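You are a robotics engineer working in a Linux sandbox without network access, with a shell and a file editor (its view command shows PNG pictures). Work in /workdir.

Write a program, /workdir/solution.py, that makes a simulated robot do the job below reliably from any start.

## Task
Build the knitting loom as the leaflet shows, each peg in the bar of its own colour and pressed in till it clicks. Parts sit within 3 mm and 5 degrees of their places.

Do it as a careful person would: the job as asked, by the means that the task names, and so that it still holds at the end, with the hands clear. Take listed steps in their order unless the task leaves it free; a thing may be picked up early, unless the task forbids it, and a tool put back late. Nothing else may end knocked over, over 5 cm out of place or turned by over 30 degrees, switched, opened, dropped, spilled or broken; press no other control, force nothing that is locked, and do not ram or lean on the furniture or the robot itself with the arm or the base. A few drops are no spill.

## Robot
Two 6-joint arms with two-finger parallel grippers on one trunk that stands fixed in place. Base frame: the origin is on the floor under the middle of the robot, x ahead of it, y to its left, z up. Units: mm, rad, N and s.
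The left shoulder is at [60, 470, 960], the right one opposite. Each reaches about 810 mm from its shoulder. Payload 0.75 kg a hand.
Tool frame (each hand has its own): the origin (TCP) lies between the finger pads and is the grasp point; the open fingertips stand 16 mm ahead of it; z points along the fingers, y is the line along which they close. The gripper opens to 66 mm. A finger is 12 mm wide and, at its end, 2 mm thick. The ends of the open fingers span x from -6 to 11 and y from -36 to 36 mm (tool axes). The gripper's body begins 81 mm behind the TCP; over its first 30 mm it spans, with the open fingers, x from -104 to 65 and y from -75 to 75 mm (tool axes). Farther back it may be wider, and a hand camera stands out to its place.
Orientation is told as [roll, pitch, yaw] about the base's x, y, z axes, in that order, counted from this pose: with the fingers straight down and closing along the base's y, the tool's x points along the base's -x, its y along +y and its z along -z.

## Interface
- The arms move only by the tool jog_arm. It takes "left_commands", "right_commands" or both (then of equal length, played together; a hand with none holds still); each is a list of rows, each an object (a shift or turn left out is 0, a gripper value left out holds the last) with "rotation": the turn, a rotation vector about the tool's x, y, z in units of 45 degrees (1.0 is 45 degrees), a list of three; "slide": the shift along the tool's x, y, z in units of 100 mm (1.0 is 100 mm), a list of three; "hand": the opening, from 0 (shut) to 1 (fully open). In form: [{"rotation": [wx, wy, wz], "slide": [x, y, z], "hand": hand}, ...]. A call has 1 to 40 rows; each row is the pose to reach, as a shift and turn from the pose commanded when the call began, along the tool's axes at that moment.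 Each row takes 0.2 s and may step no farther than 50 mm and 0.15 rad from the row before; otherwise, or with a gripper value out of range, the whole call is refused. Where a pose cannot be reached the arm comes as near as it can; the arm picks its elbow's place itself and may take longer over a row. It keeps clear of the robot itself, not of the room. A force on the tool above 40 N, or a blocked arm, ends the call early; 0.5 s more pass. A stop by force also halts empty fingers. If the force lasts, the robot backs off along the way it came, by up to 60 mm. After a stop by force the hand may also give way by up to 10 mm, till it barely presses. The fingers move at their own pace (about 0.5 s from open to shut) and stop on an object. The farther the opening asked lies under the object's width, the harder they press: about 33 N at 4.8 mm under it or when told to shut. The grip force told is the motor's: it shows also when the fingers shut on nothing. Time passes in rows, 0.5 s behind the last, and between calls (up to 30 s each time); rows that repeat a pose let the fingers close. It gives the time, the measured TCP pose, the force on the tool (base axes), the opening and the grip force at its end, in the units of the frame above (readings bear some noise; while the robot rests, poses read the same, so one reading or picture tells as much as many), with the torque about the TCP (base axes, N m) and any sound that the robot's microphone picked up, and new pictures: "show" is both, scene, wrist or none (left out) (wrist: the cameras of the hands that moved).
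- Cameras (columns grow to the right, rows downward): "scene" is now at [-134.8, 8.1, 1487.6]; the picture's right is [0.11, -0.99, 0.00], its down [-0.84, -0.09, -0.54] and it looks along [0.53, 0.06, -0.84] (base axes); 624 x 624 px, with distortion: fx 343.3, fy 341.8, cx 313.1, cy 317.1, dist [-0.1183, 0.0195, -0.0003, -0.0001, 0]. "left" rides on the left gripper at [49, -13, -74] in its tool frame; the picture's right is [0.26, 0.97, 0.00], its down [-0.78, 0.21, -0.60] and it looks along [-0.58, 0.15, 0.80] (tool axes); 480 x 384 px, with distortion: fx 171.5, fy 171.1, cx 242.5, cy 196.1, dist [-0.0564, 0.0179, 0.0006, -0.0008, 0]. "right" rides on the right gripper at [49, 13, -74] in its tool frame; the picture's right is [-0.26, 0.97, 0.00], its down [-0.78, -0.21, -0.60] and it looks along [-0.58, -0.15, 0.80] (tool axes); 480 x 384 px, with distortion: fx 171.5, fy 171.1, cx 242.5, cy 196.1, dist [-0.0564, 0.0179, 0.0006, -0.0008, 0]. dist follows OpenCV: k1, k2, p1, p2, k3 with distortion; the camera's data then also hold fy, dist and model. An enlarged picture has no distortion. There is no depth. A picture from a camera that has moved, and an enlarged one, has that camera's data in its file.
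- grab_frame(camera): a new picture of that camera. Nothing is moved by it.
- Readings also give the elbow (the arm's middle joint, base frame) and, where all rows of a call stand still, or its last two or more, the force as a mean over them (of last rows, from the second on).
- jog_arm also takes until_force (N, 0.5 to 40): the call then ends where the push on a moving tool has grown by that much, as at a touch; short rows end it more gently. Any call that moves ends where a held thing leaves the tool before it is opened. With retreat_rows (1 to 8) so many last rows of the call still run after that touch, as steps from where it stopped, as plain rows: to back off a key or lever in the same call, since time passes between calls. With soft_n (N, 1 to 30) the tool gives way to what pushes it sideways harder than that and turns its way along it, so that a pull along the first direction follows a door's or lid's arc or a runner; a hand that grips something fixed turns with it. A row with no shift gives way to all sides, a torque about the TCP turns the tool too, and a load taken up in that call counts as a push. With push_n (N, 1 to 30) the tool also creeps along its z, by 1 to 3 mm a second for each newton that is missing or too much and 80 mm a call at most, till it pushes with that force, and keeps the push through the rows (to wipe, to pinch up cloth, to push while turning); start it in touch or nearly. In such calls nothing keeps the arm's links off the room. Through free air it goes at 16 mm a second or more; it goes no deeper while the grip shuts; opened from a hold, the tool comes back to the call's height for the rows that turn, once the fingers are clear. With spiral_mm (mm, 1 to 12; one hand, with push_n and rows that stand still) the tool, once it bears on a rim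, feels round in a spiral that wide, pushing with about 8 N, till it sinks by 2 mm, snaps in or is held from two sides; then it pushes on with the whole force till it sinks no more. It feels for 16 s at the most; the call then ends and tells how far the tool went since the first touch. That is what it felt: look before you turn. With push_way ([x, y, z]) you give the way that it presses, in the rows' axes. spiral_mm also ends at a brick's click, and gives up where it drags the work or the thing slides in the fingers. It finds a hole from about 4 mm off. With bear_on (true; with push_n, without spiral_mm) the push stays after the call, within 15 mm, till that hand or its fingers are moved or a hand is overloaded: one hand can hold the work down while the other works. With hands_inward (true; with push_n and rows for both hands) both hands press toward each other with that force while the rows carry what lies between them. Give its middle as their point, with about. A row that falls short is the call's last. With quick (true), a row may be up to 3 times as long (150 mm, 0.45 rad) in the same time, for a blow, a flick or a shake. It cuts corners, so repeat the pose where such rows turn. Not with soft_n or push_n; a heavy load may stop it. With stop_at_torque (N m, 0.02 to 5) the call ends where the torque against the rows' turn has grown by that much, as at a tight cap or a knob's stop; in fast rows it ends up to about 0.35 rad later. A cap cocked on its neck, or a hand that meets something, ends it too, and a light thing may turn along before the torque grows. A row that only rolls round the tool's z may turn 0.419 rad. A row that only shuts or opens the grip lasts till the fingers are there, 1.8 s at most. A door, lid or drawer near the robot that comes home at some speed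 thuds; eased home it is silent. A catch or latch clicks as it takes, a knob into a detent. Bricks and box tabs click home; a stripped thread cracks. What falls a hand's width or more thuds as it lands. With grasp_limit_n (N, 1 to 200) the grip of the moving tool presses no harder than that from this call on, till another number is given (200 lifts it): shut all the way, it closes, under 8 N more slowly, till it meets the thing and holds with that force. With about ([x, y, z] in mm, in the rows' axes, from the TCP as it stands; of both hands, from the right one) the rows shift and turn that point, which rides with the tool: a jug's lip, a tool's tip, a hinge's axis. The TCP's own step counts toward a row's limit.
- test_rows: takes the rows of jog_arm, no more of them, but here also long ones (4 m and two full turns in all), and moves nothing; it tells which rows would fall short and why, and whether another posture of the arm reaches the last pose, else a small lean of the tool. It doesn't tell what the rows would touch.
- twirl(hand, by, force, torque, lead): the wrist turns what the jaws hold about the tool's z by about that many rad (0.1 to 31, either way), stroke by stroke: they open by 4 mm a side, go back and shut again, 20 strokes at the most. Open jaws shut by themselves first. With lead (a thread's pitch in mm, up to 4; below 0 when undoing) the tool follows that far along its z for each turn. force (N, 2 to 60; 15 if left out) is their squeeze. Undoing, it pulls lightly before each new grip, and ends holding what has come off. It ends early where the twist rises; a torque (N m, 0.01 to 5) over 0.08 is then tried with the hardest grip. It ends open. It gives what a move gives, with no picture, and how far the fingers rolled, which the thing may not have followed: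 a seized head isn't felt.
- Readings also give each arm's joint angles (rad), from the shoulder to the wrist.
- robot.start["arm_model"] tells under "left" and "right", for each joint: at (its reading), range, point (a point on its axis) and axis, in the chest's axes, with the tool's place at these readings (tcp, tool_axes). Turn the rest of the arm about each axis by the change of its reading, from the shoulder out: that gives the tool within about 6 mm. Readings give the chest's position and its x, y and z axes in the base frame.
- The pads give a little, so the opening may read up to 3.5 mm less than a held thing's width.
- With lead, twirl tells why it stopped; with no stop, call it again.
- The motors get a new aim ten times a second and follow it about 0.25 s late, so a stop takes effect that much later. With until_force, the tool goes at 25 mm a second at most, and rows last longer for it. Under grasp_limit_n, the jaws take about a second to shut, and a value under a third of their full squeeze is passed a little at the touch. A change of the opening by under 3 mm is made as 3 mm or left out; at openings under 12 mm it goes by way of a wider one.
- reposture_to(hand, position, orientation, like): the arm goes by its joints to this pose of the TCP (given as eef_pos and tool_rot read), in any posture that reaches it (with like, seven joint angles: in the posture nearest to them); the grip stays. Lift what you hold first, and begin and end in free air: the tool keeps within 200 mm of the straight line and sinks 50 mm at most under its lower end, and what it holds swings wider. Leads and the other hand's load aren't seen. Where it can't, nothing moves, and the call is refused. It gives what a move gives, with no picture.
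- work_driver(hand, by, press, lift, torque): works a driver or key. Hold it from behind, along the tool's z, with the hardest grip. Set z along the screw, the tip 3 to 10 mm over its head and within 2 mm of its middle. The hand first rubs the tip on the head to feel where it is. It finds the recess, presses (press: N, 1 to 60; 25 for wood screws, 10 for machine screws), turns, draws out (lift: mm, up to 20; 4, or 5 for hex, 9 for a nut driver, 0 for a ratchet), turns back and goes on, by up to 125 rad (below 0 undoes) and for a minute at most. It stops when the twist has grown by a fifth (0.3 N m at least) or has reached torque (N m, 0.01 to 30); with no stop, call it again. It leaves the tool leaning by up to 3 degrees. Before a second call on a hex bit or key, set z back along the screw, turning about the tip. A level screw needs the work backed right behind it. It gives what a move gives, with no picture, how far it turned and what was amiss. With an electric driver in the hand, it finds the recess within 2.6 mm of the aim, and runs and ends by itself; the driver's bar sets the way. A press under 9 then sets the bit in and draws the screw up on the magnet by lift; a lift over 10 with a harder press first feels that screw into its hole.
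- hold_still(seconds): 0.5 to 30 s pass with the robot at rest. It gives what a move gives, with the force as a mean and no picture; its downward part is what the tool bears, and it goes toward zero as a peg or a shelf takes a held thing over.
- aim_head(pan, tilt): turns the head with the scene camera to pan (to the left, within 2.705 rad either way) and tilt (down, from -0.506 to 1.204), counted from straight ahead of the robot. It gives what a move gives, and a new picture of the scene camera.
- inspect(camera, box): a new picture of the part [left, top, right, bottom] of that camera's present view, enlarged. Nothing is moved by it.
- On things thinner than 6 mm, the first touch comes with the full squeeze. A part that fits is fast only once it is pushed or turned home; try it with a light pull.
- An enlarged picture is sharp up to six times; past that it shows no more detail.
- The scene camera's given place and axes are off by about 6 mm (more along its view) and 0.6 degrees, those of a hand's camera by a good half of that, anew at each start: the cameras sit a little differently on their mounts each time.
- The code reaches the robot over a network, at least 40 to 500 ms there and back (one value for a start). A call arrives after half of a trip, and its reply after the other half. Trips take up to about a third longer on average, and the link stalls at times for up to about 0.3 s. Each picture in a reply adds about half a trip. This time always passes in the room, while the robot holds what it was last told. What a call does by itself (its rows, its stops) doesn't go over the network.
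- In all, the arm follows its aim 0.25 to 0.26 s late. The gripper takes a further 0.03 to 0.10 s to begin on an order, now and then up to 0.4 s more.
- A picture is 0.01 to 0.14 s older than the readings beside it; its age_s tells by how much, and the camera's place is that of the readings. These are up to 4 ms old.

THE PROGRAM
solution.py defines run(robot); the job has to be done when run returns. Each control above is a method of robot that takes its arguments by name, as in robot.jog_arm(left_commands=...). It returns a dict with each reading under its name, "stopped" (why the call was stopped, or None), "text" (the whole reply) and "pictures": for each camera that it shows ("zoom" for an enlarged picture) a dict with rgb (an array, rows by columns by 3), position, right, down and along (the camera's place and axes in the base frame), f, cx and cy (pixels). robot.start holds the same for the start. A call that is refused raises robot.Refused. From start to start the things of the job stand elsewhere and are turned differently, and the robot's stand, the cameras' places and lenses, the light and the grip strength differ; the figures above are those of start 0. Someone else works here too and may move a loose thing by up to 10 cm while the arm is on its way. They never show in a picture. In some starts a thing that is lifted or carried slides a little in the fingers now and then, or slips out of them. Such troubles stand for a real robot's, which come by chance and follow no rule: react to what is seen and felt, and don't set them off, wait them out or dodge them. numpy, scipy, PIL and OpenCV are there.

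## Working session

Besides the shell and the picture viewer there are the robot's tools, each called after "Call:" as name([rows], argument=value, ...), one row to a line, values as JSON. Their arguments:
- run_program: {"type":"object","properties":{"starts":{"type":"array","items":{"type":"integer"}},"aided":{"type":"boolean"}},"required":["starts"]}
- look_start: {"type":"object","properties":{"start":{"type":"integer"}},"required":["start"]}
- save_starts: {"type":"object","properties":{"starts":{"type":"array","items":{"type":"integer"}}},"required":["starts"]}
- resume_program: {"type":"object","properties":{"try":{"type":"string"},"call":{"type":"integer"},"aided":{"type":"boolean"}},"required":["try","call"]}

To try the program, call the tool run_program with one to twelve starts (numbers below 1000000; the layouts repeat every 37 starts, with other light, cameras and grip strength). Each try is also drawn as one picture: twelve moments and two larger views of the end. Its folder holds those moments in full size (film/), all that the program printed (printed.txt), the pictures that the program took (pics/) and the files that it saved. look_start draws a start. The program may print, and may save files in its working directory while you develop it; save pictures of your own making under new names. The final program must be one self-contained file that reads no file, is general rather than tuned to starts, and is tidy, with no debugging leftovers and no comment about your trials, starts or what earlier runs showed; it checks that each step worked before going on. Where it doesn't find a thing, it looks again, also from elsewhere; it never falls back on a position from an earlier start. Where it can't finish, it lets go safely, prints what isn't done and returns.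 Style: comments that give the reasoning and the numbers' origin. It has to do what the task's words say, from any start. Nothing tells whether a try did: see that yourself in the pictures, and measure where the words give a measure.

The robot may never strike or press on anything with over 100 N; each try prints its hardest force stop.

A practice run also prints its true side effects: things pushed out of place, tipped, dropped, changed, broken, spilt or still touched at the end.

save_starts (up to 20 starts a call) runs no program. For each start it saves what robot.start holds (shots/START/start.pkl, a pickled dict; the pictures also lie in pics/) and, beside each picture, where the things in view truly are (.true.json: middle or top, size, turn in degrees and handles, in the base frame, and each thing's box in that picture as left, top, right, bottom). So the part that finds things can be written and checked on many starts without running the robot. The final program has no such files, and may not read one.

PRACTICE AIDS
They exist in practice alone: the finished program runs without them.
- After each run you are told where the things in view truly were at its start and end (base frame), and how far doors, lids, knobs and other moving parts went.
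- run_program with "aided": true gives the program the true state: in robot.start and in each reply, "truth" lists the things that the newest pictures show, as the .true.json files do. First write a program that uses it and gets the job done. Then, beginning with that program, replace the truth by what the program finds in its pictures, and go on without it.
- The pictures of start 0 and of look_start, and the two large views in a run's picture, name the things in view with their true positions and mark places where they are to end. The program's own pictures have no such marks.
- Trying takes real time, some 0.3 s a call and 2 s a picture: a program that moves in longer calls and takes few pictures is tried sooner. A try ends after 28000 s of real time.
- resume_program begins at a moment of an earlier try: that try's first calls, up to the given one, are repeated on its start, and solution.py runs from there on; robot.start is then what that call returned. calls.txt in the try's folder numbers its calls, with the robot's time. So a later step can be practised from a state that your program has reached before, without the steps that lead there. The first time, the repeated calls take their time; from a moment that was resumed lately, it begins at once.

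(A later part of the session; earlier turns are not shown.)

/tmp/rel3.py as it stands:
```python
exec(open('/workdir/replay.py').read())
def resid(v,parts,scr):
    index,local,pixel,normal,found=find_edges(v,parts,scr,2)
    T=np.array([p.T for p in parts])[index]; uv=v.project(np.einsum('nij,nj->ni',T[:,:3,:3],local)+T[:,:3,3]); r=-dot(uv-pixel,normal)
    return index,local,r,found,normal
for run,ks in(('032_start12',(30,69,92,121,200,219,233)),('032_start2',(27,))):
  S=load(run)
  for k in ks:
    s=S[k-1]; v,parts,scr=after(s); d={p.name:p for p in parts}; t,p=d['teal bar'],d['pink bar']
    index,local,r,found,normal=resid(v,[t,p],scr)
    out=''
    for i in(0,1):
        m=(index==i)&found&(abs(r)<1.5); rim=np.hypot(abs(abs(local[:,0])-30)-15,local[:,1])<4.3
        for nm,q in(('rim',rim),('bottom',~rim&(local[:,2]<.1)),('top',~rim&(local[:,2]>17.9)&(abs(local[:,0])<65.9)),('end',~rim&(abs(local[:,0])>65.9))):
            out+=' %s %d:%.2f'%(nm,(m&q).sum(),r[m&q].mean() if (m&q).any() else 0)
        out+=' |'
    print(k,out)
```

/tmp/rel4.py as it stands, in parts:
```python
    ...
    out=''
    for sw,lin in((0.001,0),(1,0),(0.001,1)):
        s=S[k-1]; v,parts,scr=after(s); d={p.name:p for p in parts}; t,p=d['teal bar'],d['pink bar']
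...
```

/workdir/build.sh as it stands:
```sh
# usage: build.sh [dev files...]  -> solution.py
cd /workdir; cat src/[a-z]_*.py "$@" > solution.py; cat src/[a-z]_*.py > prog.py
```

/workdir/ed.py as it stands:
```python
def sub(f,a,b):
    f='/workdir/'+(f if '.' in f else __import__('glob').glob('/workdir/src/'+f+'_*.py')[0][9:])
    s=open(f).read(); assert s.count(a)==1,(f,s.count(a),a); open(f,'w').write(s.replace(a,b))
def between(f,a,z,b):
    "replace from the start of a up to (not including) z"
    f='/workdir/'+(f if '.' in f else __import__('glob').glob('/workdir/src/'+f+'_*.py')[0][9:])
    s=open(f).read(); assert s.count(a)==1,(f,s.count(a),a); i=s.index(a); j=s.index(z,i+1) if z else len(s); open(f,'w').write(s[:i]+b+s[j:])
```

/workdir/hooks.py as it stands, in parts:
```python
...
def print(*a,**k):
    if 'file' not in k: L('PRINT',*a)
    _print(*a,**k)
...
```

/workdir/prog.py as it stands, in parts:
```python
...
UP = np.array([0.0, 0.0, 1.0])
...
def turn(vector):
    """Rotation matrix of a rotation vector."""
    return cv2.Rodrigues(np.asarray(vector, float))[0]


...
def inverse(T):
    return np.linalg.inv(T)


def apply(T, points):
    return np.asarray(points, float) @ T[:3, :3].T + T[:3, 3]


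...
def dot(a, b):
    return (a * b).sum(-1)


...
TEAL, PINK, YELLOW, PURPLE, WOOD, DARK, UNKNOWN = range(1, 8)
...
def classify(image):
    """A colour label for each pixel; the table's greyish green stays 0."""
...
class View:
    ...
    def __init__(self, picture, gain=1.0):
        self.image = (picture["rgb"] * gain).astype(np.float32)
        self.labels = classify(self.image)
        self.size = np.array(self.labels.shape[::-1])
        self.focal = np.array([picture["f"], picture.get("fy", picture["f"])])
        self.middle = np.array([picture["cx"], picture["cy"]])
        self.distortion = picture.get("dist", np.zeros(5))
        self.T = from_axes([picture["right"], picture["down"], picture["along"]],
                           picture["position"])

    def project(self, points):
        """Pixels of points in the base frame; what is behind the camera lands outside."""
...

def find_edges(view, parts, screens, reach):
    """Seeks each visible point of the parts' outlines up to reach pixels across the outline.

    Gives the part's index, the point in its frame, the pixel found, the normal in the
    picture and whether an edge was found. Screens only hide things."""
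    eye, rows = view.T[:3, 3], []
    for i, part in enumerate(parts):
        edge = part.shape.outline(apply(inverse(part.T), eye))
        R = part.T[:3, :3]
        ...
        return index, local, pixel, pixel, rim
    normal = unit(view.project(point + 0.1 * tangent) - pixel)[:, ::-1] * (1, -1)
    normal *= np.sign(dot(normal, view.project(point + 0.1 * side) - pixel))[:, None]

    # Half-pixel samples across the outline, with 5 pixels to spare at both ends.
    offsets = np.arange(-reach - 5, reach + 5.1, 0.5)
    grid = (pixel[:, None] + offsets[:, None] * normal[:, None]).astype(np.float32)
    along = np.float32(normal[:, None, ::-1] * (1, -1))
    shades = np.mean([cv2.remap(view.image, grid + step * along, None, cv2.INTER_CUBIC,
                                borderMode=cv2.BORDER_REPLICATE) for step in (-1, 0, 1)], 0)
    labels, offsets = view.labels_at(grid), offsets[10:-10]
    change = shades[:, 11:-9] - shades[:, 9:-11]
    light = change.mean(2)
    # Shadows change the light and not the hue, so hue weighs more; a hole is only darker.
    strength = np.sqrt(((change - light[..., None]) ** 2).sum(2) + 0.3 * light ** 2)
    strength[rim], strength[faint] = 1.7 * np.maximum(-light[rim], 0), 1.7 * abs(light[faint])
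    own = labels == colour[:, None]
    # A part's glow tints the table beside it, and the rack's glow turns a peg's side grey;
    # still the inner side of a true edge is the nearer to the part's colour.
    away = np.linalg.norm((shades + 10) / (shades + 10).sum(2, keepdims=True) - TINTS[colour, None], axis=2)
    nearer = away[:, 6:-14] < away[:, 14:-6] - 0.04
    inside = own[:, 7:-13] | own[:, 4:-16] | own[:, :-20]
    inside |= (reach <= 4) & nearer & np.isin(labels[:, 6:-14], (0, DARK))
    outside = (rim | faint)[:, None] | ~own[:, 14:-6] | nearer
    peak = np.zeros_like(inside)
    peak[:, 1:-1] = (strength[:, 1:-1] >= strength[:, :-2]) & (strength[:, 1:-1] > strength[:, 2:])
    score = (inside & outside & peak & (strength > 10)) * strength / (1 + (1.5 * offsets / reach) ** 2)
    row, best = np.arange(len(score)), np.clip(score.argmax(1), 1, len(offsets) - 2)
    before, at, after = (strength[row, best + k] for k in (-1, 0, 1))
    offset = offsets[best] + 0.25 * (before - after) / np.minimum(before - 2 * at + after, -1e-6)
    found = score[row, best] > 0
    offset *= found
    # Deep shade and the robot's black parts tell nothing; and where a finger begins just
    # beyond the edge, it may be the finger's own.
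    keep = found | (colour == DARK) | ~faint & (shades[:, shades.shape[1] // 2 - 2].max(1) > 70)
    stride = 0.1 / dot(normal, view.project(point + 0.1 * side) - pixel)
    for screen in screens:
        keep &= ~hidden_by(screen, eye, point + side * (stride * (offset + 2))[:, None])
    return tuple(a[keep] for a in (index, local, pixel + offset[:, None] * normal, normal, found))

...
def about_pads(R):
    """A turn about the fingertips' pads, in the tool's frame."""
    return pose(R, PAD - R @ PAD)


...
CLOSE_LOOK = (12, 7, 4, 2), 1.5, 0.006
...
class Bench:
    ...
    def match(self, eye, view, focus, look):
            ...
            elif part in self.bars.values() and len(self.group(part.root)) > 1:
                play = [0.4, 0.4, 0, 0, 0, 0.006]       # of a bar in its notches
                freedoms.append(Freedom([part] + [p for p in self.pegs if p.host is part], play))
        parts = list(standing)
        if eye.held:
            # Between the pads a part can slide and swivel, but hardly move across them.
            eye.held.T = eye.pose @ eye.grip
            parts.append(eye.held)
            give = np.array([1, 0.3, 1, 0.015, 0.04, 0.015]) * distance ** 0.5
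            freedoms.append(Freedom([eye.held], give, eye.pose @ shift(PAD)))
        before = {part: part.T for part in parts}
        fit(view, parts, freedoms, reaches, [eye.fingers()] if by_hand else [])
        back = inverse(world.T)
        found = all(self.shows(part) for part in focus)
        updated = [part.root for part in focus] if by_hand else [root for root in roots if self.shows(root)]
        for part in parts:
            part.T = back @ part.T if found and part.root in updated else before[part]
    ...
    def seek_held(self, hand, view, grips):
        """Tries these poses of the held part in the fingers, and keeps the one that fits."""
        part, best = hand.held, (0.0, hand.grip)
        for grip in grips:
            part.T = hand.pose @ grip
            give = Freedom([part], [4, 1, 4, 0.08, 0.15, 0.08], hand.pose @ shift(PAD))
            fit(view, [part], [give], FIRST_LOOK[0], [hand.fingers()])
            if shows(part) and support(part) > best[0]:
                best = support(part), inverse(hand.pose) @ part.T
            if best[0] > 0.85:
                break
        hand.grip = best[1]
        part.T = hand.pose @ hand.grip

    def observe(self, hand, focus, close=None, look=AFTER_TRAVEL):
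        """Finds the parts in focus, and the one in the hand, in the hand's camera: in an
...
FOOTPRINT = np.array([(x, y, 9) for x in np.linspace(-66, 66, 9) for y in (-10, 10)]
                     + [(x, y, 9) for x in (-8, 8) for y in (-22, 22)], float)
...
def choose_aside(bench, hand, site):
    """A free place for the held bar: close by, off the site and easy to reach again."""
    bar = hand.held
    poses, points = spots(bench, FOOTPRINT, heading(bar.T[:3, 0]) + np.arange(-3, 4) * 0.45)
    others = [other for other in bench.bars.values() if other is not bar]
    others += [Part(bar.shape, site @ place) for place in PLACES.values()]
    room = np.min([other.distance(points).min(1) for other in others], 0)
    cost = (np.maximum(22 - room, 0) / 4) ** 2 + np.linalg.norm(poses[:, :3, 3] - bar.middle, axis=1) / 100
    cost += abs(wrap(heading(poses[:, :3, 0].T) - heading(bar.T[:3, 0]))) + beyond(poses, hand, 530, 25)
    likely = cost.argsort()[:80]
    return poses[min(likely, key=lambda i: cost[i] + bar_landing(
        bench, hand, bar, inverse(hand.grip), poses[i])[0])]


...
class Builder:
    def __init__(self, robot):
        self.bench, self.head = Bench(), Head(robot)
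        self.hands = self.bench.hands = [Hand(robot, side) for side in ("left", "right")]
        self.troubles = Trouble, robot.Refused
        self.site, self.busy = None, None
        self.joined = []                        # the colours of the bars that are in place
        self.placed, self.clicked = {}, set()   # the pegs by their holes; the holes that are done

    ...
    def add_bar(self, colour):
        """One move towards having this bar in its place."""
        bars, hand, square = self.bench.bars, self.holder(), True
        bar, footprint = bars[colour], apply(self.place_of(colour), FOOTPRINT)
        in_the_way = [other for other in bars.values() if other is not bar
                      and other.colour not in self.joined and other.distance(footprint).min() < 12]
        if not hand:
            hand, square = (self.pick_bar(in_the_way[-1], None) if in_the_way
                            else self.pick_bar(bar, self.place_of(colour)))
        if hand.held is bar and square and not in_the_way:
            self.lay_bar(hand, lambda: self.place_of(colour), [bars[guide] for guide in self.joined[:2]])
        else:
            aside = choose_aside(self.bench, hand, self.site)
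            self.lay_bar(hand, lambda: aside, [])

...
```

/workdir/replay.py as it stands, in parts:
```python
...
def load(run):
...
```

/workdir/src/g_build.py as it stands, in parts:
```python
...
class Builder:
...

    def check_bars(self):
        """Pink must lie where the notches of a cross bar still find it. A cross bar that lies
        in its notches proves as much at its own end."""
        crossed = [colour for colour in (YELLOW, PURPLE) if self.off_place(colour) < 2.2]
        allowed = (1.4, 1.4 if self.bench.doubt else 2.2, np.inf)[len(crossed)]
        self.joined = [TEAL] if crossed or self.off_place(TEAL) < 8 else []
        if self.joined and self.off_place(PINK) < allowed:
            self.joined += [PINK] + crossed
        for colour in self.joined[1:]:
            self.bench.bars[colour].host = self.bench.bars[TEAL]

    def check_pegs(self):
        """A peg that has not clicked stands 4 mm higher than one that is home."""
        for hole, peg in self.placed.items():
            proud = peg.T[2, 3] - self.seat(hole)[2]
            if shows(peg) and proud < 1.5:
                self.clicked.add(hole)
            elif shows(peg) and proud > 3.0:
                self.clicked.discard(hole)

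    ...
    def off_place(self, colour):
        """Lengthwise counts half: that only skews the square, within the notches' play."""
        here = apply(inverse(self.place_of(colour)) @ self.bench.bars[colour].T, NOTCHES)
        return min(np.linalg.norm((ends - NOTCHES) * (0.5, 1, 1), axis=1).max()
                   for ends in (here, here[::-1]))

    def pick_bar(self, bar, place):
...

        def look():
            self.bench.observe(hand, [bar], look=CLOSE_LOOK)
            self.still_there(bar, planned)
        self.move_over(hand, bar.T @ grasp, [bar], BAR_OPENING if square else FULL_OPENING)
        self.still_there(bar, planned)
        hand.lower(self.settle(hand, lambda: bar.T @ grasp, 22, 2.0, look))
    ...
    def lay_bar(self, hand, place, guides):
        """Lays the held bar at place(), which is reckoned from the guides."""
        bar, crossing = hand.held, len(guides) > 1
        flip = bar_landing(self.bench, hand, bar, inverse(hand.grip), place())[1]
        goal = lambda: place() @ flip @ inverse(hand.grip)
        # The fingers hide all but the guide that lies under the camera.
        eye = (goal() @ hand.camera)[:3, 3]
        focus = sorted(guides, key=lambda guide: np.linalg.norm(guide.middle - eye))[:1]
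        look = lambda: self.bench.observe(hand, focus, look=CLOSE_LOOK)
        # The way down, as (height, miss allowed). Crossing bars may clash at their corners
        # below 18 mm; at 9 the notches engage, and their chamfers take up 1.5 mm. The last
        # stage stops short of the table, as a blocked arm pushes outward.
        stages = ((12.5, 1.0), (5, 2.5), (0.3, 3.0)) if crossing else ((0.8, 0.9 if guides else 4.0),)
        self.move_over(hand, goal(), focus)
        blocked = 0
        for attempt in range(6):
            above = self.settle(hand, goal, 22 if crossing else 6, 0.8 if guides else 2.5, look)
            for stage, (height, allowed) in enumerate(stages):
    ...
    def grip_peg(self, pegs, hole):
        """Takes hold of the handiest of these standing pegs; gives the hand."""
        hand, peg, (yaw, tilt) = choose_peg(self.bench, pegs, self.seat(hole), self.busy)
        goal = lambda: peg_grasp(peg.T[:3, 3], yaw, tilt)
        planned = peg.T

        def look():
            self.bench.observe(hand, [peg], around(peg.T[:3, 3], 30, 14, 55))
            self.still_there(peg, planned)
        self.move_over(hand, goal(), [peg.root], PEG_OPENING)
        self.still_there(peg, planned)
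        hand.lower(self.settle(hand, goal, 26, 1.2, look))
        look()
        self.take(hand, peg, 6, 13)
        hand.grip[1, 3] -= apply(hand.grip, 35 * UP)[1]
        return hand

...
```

```bash
cd /workdir && python3 reg.py 032 6 && python3 - <<'E'
from ed import *
between('c','    change = shades[:, 11:-9] - shades[:, 9:-11]','    own = labels ==','''    strength = edge_strength(shades, rim, faint)
''')
between('c','    row, best = np.arange(len(score))','    offset *= found','''    # The lens blurs light, not pixel values. Sought among those, an edge would lie a third
    # of a pixel towards its dark side; so its exact place is sought with gamma undone.
    exact = edge_strength(np.maximum(shades, 0) ** 2.2, rim, faint)
    row, found = np.arange(len(score)), score.max(1) > 0
    near = np.clip(score.argmax(1)[:, None] + np.arange(-2, 3), 1, len(offsets) - 2)
    best = near[row, exact[row[:, None], near].argmax(1)]
    before, at, after = (exact[row, best + k] for k in (-1, 0, 1))
    offset = offsets[best] + 0.25 * np.clip((before - after) / np.minimum(before - 2 * at + after, -1e-6), -1, 1)
''')
sub('c','def find_edges(','''def edge_strength(shades, rim, faint):
    """Shadows change the light and not the hue, so hue weighs more; a hole is only darker."""
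    change = shades[:, 11:-9] - shades[:, 9:-11]
    light = change.mean(2)
    strength = np.sqrt(((change - light[..., None]) ** 2).sum(2) + 0.3 * light ** 2)
    strength[rim], strength[faint] = 1.7 * np.maximum(-light[rim], 0), 1.7 * abs(light[faint])
    return strength


def find_edges(''')
E
sh build.sh dbg.py hooks.py; sed -i 's/for sw,lin in((0.001,0),(1,0),(0.001,1))/for sw,lin in((0.001,0),(1,0))/' /tmp/rel4.py; python3 /tmp/rel4.py;  python3 reg.py 032 6
```

```text
time 0.09837456985756203
bar w        43 seen [108.  131.1 237. ] support [0.82 0.82 0.86 0.94] false [0.02 0.08 0.12]
bar z        18 seen [176.   260.15 431.5 ] support [0.86 0.86 0.89 0.93] false [0.   0.04 0.09]
held bar w   29 seen [194.  198.2 205. ] support [0.89 0.89 0.91 0.97] false [0.04 0.07 0.12]
held peg w   5 seen [91.  91.2 94. ] support [0.89 0.9  0.92 0.97] false [0.05 0.33 0.4 ]
held peg z   13 seen [64.  69.4 92. ] support [0.88 0.89 0.9  0.93] false [0.15 0.38 0.47]
peg z        11 seen [117.  117.5 130. ] support [0.69 0.7  0.72 0.9 ] false [0.05 0.09 0.11]
rack w       3 seen [ 664.   712.5 1149. ] support [0.83 0.83 0.84 0.86] false [0.06 0.16 0.18]
peg z 118 0.69 32_start12:325 pink peg
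peg z 128 0.72 32_start12:295 pink peg
bar w 234 0.82 32_start12:49 pink bar
bar w 230 0.82 32_start12:43 pink bar
rack w 664 0.83 32_start12:355 rack
peg z 116 0.85 32_start12:277 teal peg
peg z 131 0.85 032_start2:115 pink peg
bar w 213 0.85 32_start12:241 pink bar
bar w 241 0.85 32_start12:253 teal bar
bar w 137 0.85 32_start12:85 teal bar
30  [-0.01  0.18  1.53  0.8 ]  [-0.03  0.79  2.47 -0.89] [-0.43 -0.26]
69  [ 0.03  1.29  1.52 -0.06]  [-0.26  1.42  2.41 -1.35] [-0.29 -0.3 ]
78  [-0.5   1.34 -0.12  0.4 ]  [-0.92  1.39  1.3  -1.39] [-0.36 -0.34]
92  [-0.91  1.88  0.29  0.26]  [-1.32  1.91  1.41 -1.12] [-0.27 -0.27]
101  [-0.24  1.24  0.75 -0.03]  [-0.55  1.21  1.86 -1.55] [-0.27 -0.34]
121  [-0.49  1.48  0.83 -0.15]  [-0.87  1.53  2.   -1.65] [-0.31 -0.35]
200  [-0.35  1.4   0.11 -0.14]  [-0.72  1.53  1.29 -1.69] [-0.32 -0.36]
219  [-0.34  1.38 -0.22  0.49]  [-0.83  1.52  1.45 -1.46] [-0.41 -0.36]
233  [-0.11  1.22  1.44  0.02]  [-0.29  1.3   2.59 -1.52] [-0.3  -0.33]
27  [ 0.27  1.81  0.58 -0.2 ]  [ 0.08  1.58  0.59 -0.42] [ 0.1  -0.19]
time 0.11056238633615
bar w        43 seen [110.  131.1 237. ] support [0.84 0.85 0.89 0.95] false [0.02 0.08 0.23]
bar z        18 seen [177.   261.15 431.  ] support [0.84 0.85 0.87 0.93] false [0.   0.04 0.08]
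held bar w   29 seen [195.  197.4 206. ] support [0.86 0.87 0.91 0.98] false [0.03 0.07 0.09]
held peg w   5 seen [89.  89.6 95. ] support [0.91 0.91 0.92 0.93] false [0.04 0.3  0.37]
held peg z   13 seen [63. 69. 92.] support [0.89 0.89 0.89 0.95] false [0.13 0.38 0.4 ]
peg z        11 seen [125.  126.5 131. ] support [0.72 0.75 0.84 0.9 ] false [0.05 0.09 0.12]
rack w       3 seen [ 666.   714.6 1152. ] support [0.8  0.8  0.81 0.85] false [0.06 0.14 0.16]
peg z 131 0.72 32_start12:325 pink peg
rack w 666 0.80 32_start12:355 rack
bar z 449 0.84 32_start12:301 teal bar
bar w 1273 0.84 32_start12:343 teal bar
peg z 128 0.84 32_start12:295 pink peg
rack w 1371 0.85 032_start2:67 rack
bar w 243 0.85 32_start12:253 teal bar
peg z 131 0.85 032_start2:115 pink peg
held bar w 206 0.86 032_start2:37 yellow bar
bar z 290 0.86 32_start12:313 teal bar
```

```bash
cd /workdir && python3 - <<'E'
from ed import *
between('c','    shades = np.mean([cv2.remap(view.image','    labels, offsets =','''    shades, light = (np.mean([cv2.remap(image, grid + step * along, None, cv2.INTER_CUBIC,
                                        borderMode=cv2.BORDER_REPLICATE) for step in (-1, 0, 1)], 0)
                     for image in (view.image, view.light))
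''')
sub('c','edge_strength(np.maximum(shades, 0) ** 2.2, rim, faint)','edge_strength(light, rim, faint)')
sub('c','        self.labels = classify(self.image)\n','        self.light, self.labels = self.image ** 2.2, classify(self.image)\n')
between('c','    light = change.mean(2)','    return strength','''    grey = change.mean(2)
    strength = np.sqrt(((change - grey[..., None]) ** 2).sum(2) + 0.3 * grey ** 2)
    strength[rim], strength[faint] = 1.7 * np.maximum(-grey[rim], 0), 1.7 * abs(grey[faint])
''')
E
sh build.sh dbg.py hooks.py; python3 /tmp/rel4.py;  python3 reg.py 032 6 | head -9; python3 /tmp/rel3.py
```

```text
30  [-0.03  0.22  1.4   0.81]  [-0.19  0.71  2.33 -0.71] [-0.4  -0.22]
69  [ 0.01  1.27  1.57 -0.18]  [-0.36  1.38  2.33 -1.26] [-0.27 -0.27]
78  [-0.57  1.29  0.    0.23]  [-0.85  1.37  1.14 -1.26] [-0.32 -0.3 ]
92  [-1.2   1.76  0.41  0.16]  [-1.4   1.88  1.29 -1.01] [-0.26 -0.23]
101  [-0.3   1.2   0.77 -0.14]  [-0.58  1.18  1.74 -1.44] [-0.24 -0.31]
121  [-0.62  1.29  1.07 -0.31]  [-0.88  1.39  1.93 -1.5 ] [-0.24 -0.32]
200  [-0.43  1.35  0.17 -0.22]  [-0.72  1.51  1.17 -1.62] [-0.29 -0.33]
219  [-0.52  1.3  -0.13  0.4 ]  [-0.92  1.48  1.21 -1.26] [-0.37 -0.32]
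233  [-0.15  1.19  1.47 -0.1 ]  [-0.31  1.27  2.46 -1.42] [-0.27 -0.29]
27  [ 0.26  1.68  0.49 -0.13]  [ 0.18  1.46  0.51 -0.34] [ 0.09 -0.16]
time 0.12526509791244694
bar w        43 seen [110.  130.2 237. ] support [0.84 0.85 0.89 0.95] false [0.02 0.12 0.23]
bar z        18 seen [177.  260.3 431.5] support [0.84 0.85 0.87 0.93] false [0.   0.03 0.05]
held bar w   29 seen [195.  197.4 206. ] support [0.88 0.88 0.91 0.98] false [0.03 0.07 0.13]
held peg w   5 seen [89.  89.6 95. ] support [0.91 0.91 0.92 0.94] false [0.04 0.31 0.39]
held peg z   13 seen [65.  69.8 92. ] support [0.88 0.89 0.89 0.95] false [0.13 0.4  0.45]
peg z        11 seen [125.  126.5 131. ] support [0.72 0.75 0.84 0.9 ] false [0.05 0.1  0.12]
rack w       3 seen [ 666.   714.4 1150. ] support [0.81 0.81 0.82 0.85] false [0.05 0.16 0.18]
peg z 130 0.72 32_start12:325 pink peg
30  rim 40:-0.18 bottom 51:-0.13 top 21:0.36 end 1:0.32 | rim 69:-0.06 bottom 41:-0.31 top 42:-0.23 end 7:-0.05 |
69  rim 40:-0.21 bottom 48:-0.01 top 20:0.55 end 9:1.05 | rim 71:-0.06 bottom 42:-0.28 top 40:-0.16 end 7:-0.17 |
92  rim 40:-0.16 bottom 46:-0.04 top 19:0.54 end 10:0.97 | rim 71:0.03 bottom 42:-0.27 top 40:-0.12 end 10:-0.09 |
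121  rim 40:-0.14 bottom 46:0.03 top 18:0.54 end 9:0.85 | rim 69:-0.11 bottom 42:-0.31 top 40:-0.18 end 11:-0.25 |
200  rim 40:-0.18 bottom 46:0.06 top 18:0.63 end 7:1.07 | rim 69:-0.09 bottom 41:-0.33 top 41:-0.17 end 8:-0.20 |
219  rim 40:-0.15 bottom 44:0.03 top 17:0.53 end 8:1.02 | rim 68:-0.11 bottom 41:-0.29 top 41:-0.16 end 13:-0.30 |
233  rim 40:-0.21 bottom 45:0.02 top 19:0.60 end 9:0.93 | rim 69:-0.08 bottom 42:-0.29 top 39:-0.15 end 9:-0.18 |
27  rim 40:-0.24 bottom 38:-0.05 top 23:0.37 end 0:0.00 | rim 60:-0.08 bottom 57:-0.23 top 42:-0.20 end 31:-0.27 |
```

```bash
cd /workdir && cat > /tmp/rel5.py <<'E'
exec(open('/workdir/replay.py').read())
from collections import defaultdict
def resid(v,parts,scr):
    index,local,pixel,normal,found=find_edges(v,parts,scr,2)
    T=np.array([p.T for p in parts])[index]; P=np.einsum('nij,nj->ni',T[:,:3,:3],local)+T[:,:3,3]; uv=v.project(P); r=-dot(uv-pixel,normal)
    return index,local,r,found,np.linalg.norm(P-v.T[:3,3],axis=1)/v.focal[0]
for run in sys.argv[1:]:
  S=load(run); acc=defaultdict(list)
  for s in S[::2]:
    if not s['ok'] or s['pre']['look']!=CLOSE_LOOK: continue
    kind=('hand' if s['pre']['side'] else 'head')+(' z' if 'zoom' in s['pic'] else ' w')
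    if len(acc[kind])>25: continue
    acc[kind].append(0)
    for g in(1,2.2):
      v,parts,scr=after(s); v.light=v.image**g
      index,local,r,found,mm=resid(v,parts,scr)
      for i,p in enumerate(parts):
        if p.name=='rack': continue
        m=(index==i)&found&(abs(r)<1.5); rim=(np.hypot(abs(abs(local[:,0])-30)-15,local[:,1])<4.3)&('bar' in p.name)
        if (m&~rim).sum()>60 and mm[m].mean()*v.focal[0]<(150 if 'hand' in kind else 2000): acc[kind,p.name,g].append((r[m&~rim].mean(),mm[m].mean(),r[m&rim].mean() if (m&rim).any() else 0))
  for k in sorted(k for k in acc if isinstance(k,tuple) and k[2]==1):
    a,b=np.mean(acc[k],0),np.mean(acc[k[:2]+(2.2,)],0); print(run[-7:],k[0],k[1].ljust(10),'n%2d mm/px %.2f  px: gamma %5.2f lin %5.2f   rim %5.2f %5.2f'%(len(acc[k]),a[1],a[0],b[0],a[2],b[2]))
E
python3 /tmp/rel5.py 032_start12 032_start2
```

```text
start12 hand w pink bar   n19 mm/px 0.66  px: gamma -0.03 lin -0.24   rim  0.33  0.07
start12 hand w teal bar   n10 mm/px 0.76  px: gamma -0.19 lin  0.08   rim  0.07 -0.14
start12 hand w yellow bar n15 mm/px 0.58  px: gamma -0.04 lin -0.09   rim  0.33  0.02
start12 hand z pink bar   n 4 mm/px 0.36  px: gamma  0.01 lin -0.20   rim  0.52  0.16
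start12 hand z pink peg   n17 mm/px 0.29  px: gamma  0.11 lin  0.20   rim  0.00  0.00
start12 hand z purple bar n 3 mm/px 0.34  px: gamma -0.15 lin  0.10   rim  0.14 -0.16
start12 hand z purple peg n 7 mm/px 0.30  px: gamma -0.23 lin  0.06   rim  0.00  0.00
start12 hand z teal bar   n 5 mm/px 0.34  px: gamma -0.17 lin  0.23   rim  0.20 -0.16
start12 hand z teal peg   n24 mm/px 0.28  px: gamma -0.05 lin  0.30   rim  0.00  0.00
start12 hand z yellow bar n 7 mm/px 0.34  px: gamma  0.05 lin -0.19   rim  0.23 -0.00
start12 hand z yellow peg n 7 mm/px 0.31  px: gamma -0.00 lin  0.12   rim  0.00  0.00
start12 head z pink bar   n14 mm/px 0.51  px: gamma  0.12 lin -0.03   rim  0.23 -0.01
start12 head z pink peg   n30 mm/px 0.53  px: gamma -0.18 lin -0.16   rim  0.00  0.00
start12 head z purple bar n 1 mm/px 0.53  px: gamma -0.22 lin  0.22   rim  0.00  0.00
start12 head z purple peg n15 mm/px 0.52  px: gamma -0.23 lin  0.03   rim  0.00  0.00
start12 head z teal bar   n14 mm/px 0.51  px: gamma -0.23 lin -0.19   rim  0.14 -0.13
start12 head z teal peg   n17 mm/px 0.53  px: gamma -0.30 lin -0.01   rim  0.00  0.00
start12 head z yellow bar n 3 mm/px 0.50  px: gamma -0.09 lin -0.12   rim  0.14 -0.01
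start12 head z yellow peg n15 mm/px 0.52  px: gamma -0.25 lin -0.21   rim  0.00  0.00
_start2 hand w pink bar   n 4 mm/px 0.60  px: gamma -0.02 lin -0.21   rim  0.14 -0.09
_start2 hand w purple bar n 7 mm/px 0.65  px: gamma -0.04 lin  0.01   rim  0.12 -0.12
_start2 hand w teal bar   n11 mm/px 0.62  px: gamma -0.06 lin  0.08   rim  0.02 -0.19
_start2 hand w yellow bar n10 mm/px 0.71  px: gamma -0.12 lin -0.16   rim  0.11 -0.08
_start2 hand z pink bar   n 5 mm/px 0.34  px: gamma -0.00 lin -0.18   rim  0.24 -0.04
_start2 hand z pink peg   n14 mm/px 0.28  px: gamma  0.12 lin  0.21   rim  0.00  0.00
_start2 hand z purple bar n 2 mm/px 0.39  px: gamma -0.09 lin  0.08   rim  0.10 -0.13
_start2 hand z purple peg n 7 mm/px 0.30  px: gamma  0.03 lin  0.15   rim  0.00  0.00
_start2 hand z teal bar   n 9 mm/px 0.36  px: gamma -0.11 lin  0.21   rim  0.09 -0.16
_start2 hand z teal peg   n24 mm/px 0.29  px: gamma  0.00 lin  0.19   rim  0.00  0.00
_start2 hand z yellow bar n 5 mm/px 0.32  px: gamma -0.01 lin -0.16   rim  0.14 -0.08
_start2 hand z yellow peg n 5 mm/px 0.29  px: gamma  0.17 lin  0.29   rim  0.00  0.00
_start2 head z pink bar   n 3 mm/px 0.50  px: gamma  0.01 lin -0.23   rim  0.06 -0.12
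_start2 head z pink peg   n 8 mm/px 0.51  px: gamma -0.20 lin -0.18   rim  0.00  0.00
_start2 head z purple bar n 1 mm/px 0.51  px: gamma -0.08 lin  0.21   rim  0.00  0.00
_start2 head z purple peg n 4 mm/px 0.51  px: gamma -0.20 lin  0.03   rim  0.00  0.00
_start2 head z teal bar   n 3 mm/px 0.50  px: gamma -0.14 lin -0.08   rim  0.03 -0.11
_start2 head z teal peg   n 6 mm/px 0.51  px: gamma -0.22 lin -0.05   rim  0.00  0.00
_start2 head z yellow bar n 3 mm/px 0.51  px: gamma -0.08 lin -0.19   rim  0.05 -0.08
_start2 head z yellow peg n 4 mm/px 0.50  px: gamma -0.20 lin -0.16   rim  0.00  0.00
```

```bash
cd /workdir && cat > /tmp/grips.py <<'E'
exec(open('/workdir/replay.py').read())
for d in sorted(sum([glob.glob('/workdir/runs/'+a+'*') for a in sys.argv[1:]],[])):
    S=load(d); out={}; cur=None
    for s in S:
        h=[(n,T) for n,c,T,f,held in s['parts'] if held]
        if h and s['ok']:
            g=inverse(s['pose'])@h[0][1]; cur=(h[0][0][-3:]+s['pre']['side'][0],np.degrees(g[1,2]),np.degrees(g[1,0]),apply(g,UP*(35 if 'peg' in h[0][0] else 9))[1])
        elif not h and cur: out.setdefault(cur[0],[]).append(cur[1:]); cur=None
    print(d[-11:],*['%s n%d roll %.1f±%.1f %s y %.2f±%.2f |'%(k,len(v),np.mean(v,0)[0],np.std(v,0)[0],'yaw %.1f'%np.abs(v).mean(0)[1] if 'bar' in k else '',np.mean(v,0)[2],np.std(v,0)[2]) for k,v in sorted(out.items())])
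E
python3 /tmp/grips.py 025 026 032
```

```text
/025_start1 barl n7 roll -0.6±1.8 yaw 0.3 y 0.10±0.38 | pegl n4 roll -0.2±0.2  y -0.03±0.09 | pegr n7 roll 0.1±0.3  y 0.18±0.12 |
/025_start2 barl n5 roll -0.3±0.9 yaw 0.1 y -0.06±0.05 | pegl n1 roll -0.5±0.0  y -0.02±0.00 |
/025_start3 barl n6 roll 0.3±0.7 yaw 0.4 y -0.07±0.05 | pegr n11 roll 0.1±0.2  y 0.24±0.20 |
/025_start4 barl n5 roll 0.3±0.4 yaw 0.3 y 0.01±0.03 | pegl n11 roll -0.4±0.3  y 0.07±0.15 |
/025_start5 barl n3 roll 0.4±0.5 yaw 0.3 y 0.06±0.10 |
/025_start6 barl n7 roll 1.1±1.2 yaw 0.2 y -0.05±0.19 | pegr n11 roll 0.3±0.3  y 0.35±0.12 |
/025_start7 barl n7 roll 0.1±0.3 yaw 0.1 y 0.14±0.10 | pegl n1 roll 0.2±0.0  y 0.19±0.00 | pegr n10 roll 0.4±0.4  y 0.30±0.12 |
/025_start8 barl n6 roll -0.1±0.4 yaw 0.2 y -0.02±0.04 | pegl n3 roll -0.2±0.1  y 0.02±0.08 | pegr n8 roll 0.2±0.3  y 0.29±0.15 |
026_start10 barl n8 roll 0.7±0.7 yaw 0.2 y 0.07±0.02 | pegl n5 roll 0.2±0.2  y 0.19±0.11 | pegr n4 roll -0.0±0.3  y 0.28±0.11 |
026_start11 barl n5 roll 0.0±0.6 yaw 0.1 y -0.19±0.03 | pegl n4 roll 0.0±0.2  y -0.06±0.15 | pegr n4 roll 0.5±0.2  y 0.25±0.21 |
026_start12 barl n3 roll -0.4±0.6 yaw 0.4 y 0.06±0.01 |
026_start13 barl n7 roll -0.1±0.7 yaw 0.2 y -0.01±0.08 | pegr n11 roll 0.4±0.1  y 0.19±0.11 |
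026_start14
026_start15 barl n6 roll 0.4±0.2 yaw 0.1 y -1.15±0.02 | pegl n4 roll 0.1±0.3  y -0.90±0.16 | pegr n7 roll 0.5±0.5  y 0.42±0.13 |
026_start16 barl n8 roll 0.3±0.4 yaw 0.4 y 0.02±0.20 | pegr n11 roll 0.2±0.2  y 0.23±0.12 |
026_start18 barl n7 roll 0.5±1.0 yaw 0.4 y 0.08±0.04 | pegr n11 roll 0.3±0.2  y 0.38±0.07 |
026_start19 barl n3 roll 1.0±1.0 yaw 0.1 y 0.18±0.20 |
/026_start2 barl n2 roll 0.7±0.5 yaw 0.0 y -0.06±0.00 |
/026_start5 barl n5 roll -0.8±1.8 yaw 0.4 y 0.31±0.38 | pegl n1 roll 0.9±0.0  y 0.65±0.00 | pegr n10 roll 0.2±0.2  y 0.38±0.13 |
/026_start9 barl n5 roll -0.1±0.8 yaw 0.2 y 0.20±0.10 | pegl n4 roll 0.3±0.2  y 0.26±0.06 | pegr n7 roll 0.5±0.1  y 0.29±0.08 |
032_start12 barl n19 roll -0.1±0.4 yaw 0.4 y 0.04±0.04 | barr n4 roll 1.8±1.4 yaw 0.1 y -0.38±0.21 | pegl n1 roll -0.1±0.0  y 0.34±0.00 | pegr n11 roll -0.3±0.4  y -0.06±0.38 |
/032_start2 barl n5 roll -0.7±1.0 yaw 0.3 y 0.13±0.36 | pegl n1 roll -0.7±0.0  y 0.20±0.00 | pegr n11 roll 0.2±0.3  y 0.04±0.27 |
```

```bash
cd /workdir && python3 - <<'E'
from ed import *
sub('c','self.image ** 2.2','self.image ** 1.7')
between('c','    # The lens blurs light, not pixel values.','    exact = ','''    # Part of the blur comes before the camera's gamma, which shifts an edge towards its dark
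    # side. With a power of 1.7 undone, light and dark parts show their true size.
''')
sub('e',"give = np.array([1, 0.3, 1, 0.015, 0.04, 0.015]) * distance ** 0.5","give = np.array([1, 0.3, 1, 0.003, 0.04, 0.015]) * distance ** 0.5")
sub('e',"[4, 1, 4, 0.08, 0.15, 0.08]","[4, 1, 4, 0.012, 0.15, 0.08]")
sub('g',"""        hand.grip[1, 3] -= apply(hand.grip, 35 * UP)[1]
""","""        # The pads turn the peg square to themselves and centre it.
        axis = hand.grip[:3, 2]
        hand.grip = about_pads(turn(np.cross(axis, axis * (1, 0, 1)))) @ hand.grip
        hand.grip[1, 3] = 0
""")
sub('g',"""        look = lambda: self.bench.observe(hand, focus, look=CLOSE_LOOK)
""","""
        def look():
            points = np.vstack([apply(part.T, FOOTPRINT) for part in [bar] + focus])
            self.bench.observe(hand, focus, points[apply(inverse(hand.pose), points)[:, 0] > 0])
""")
sub('f',"cost = (np.maximum(22 - room, 0) / 4) ** 2 + np.linalg.norm(poses[:, :3, 3] - bar.middle, axis=1) / 100","cost = (np.maximum(22 - room, 0) / 4) ** 2 + 20 * (room < 16)\n    cost += np.linalg.norm(poses[:, :3, 3] - bar.middle, axis=1) / 100")
between('g','    def check_bars(self):','    def check_pegs','''    def check_bars(self):
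        """Pink must lie where the notches of a cross bar still find it: within 1.2 mm if that
        can be had, 2.2 at the most. A cross bar in its notches proves as much at its own end."""
        crossed = [colour for colour in (YELLOW, PURPLE) if self.off_place(colour) < 2.2]
        allowed = np.inf if len(crossed) == 2 else min(0.9 + 0.3 * max(self.pink_tries, 1), 2.2)
        self.joined = [TEAL] if crossed or self.off_place(TEAL) < 8 else []
        if self.joined and self.off_place(PINK) < allowed:
            self.joined += [PINK] + crossed
        for colour in self.joined[1:]:
            self.bench.bars[colour].host = self.bench.bars[TEAL]

''')
E
grep -n "doubt" src/g_build.py
```

```text
361:                check, self.bench.doubt, in_a_row = self.step(), 0.0, 0
364:                check, self.bench.doubt, in_a_row = True, 2.0, in_a_row + 1
```

```bash
cd /workdir && python3 - <<'E'
from ed import *
between('g','    def check_bars(self):','        self.joined = [TEAL] if','''    def check_bars(self):
        """The notches of a cross bar find pink up to 2.2 mm off its place. Less is asked at
        its first tries and after a trouble; two cross bars in their notches prove it right."""
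        crossed = [colour for colour in (YELLOW, PURPLE) if self.off_place(colour) < 2.2]
        allowed = 1.3 if self.bench.doubt else 2.2 if crossed else min(0.9 + 0.3 * self.pink_tries, 2.2)
''')
sub('g',"if self.joined and self.off_place(PINK) < allowed:","if self.joined and (self.off_place(PINK) < allowed or len(crossed) == 2):")
sub('g',"self.site, self.busy = None, None","self.site, self.busy, self.pink_tries = None, None, 0")
sub('g',"""        if hand.held is bar and square and not in_the_way:
""","""        if hand.held is bar and square and not in_the_way:
            self.pink_tries += colour == PINK
""")
E
sh build.sh dbg.py hooks.py; python3 -c "import solution"
```

```text
(no output)
```

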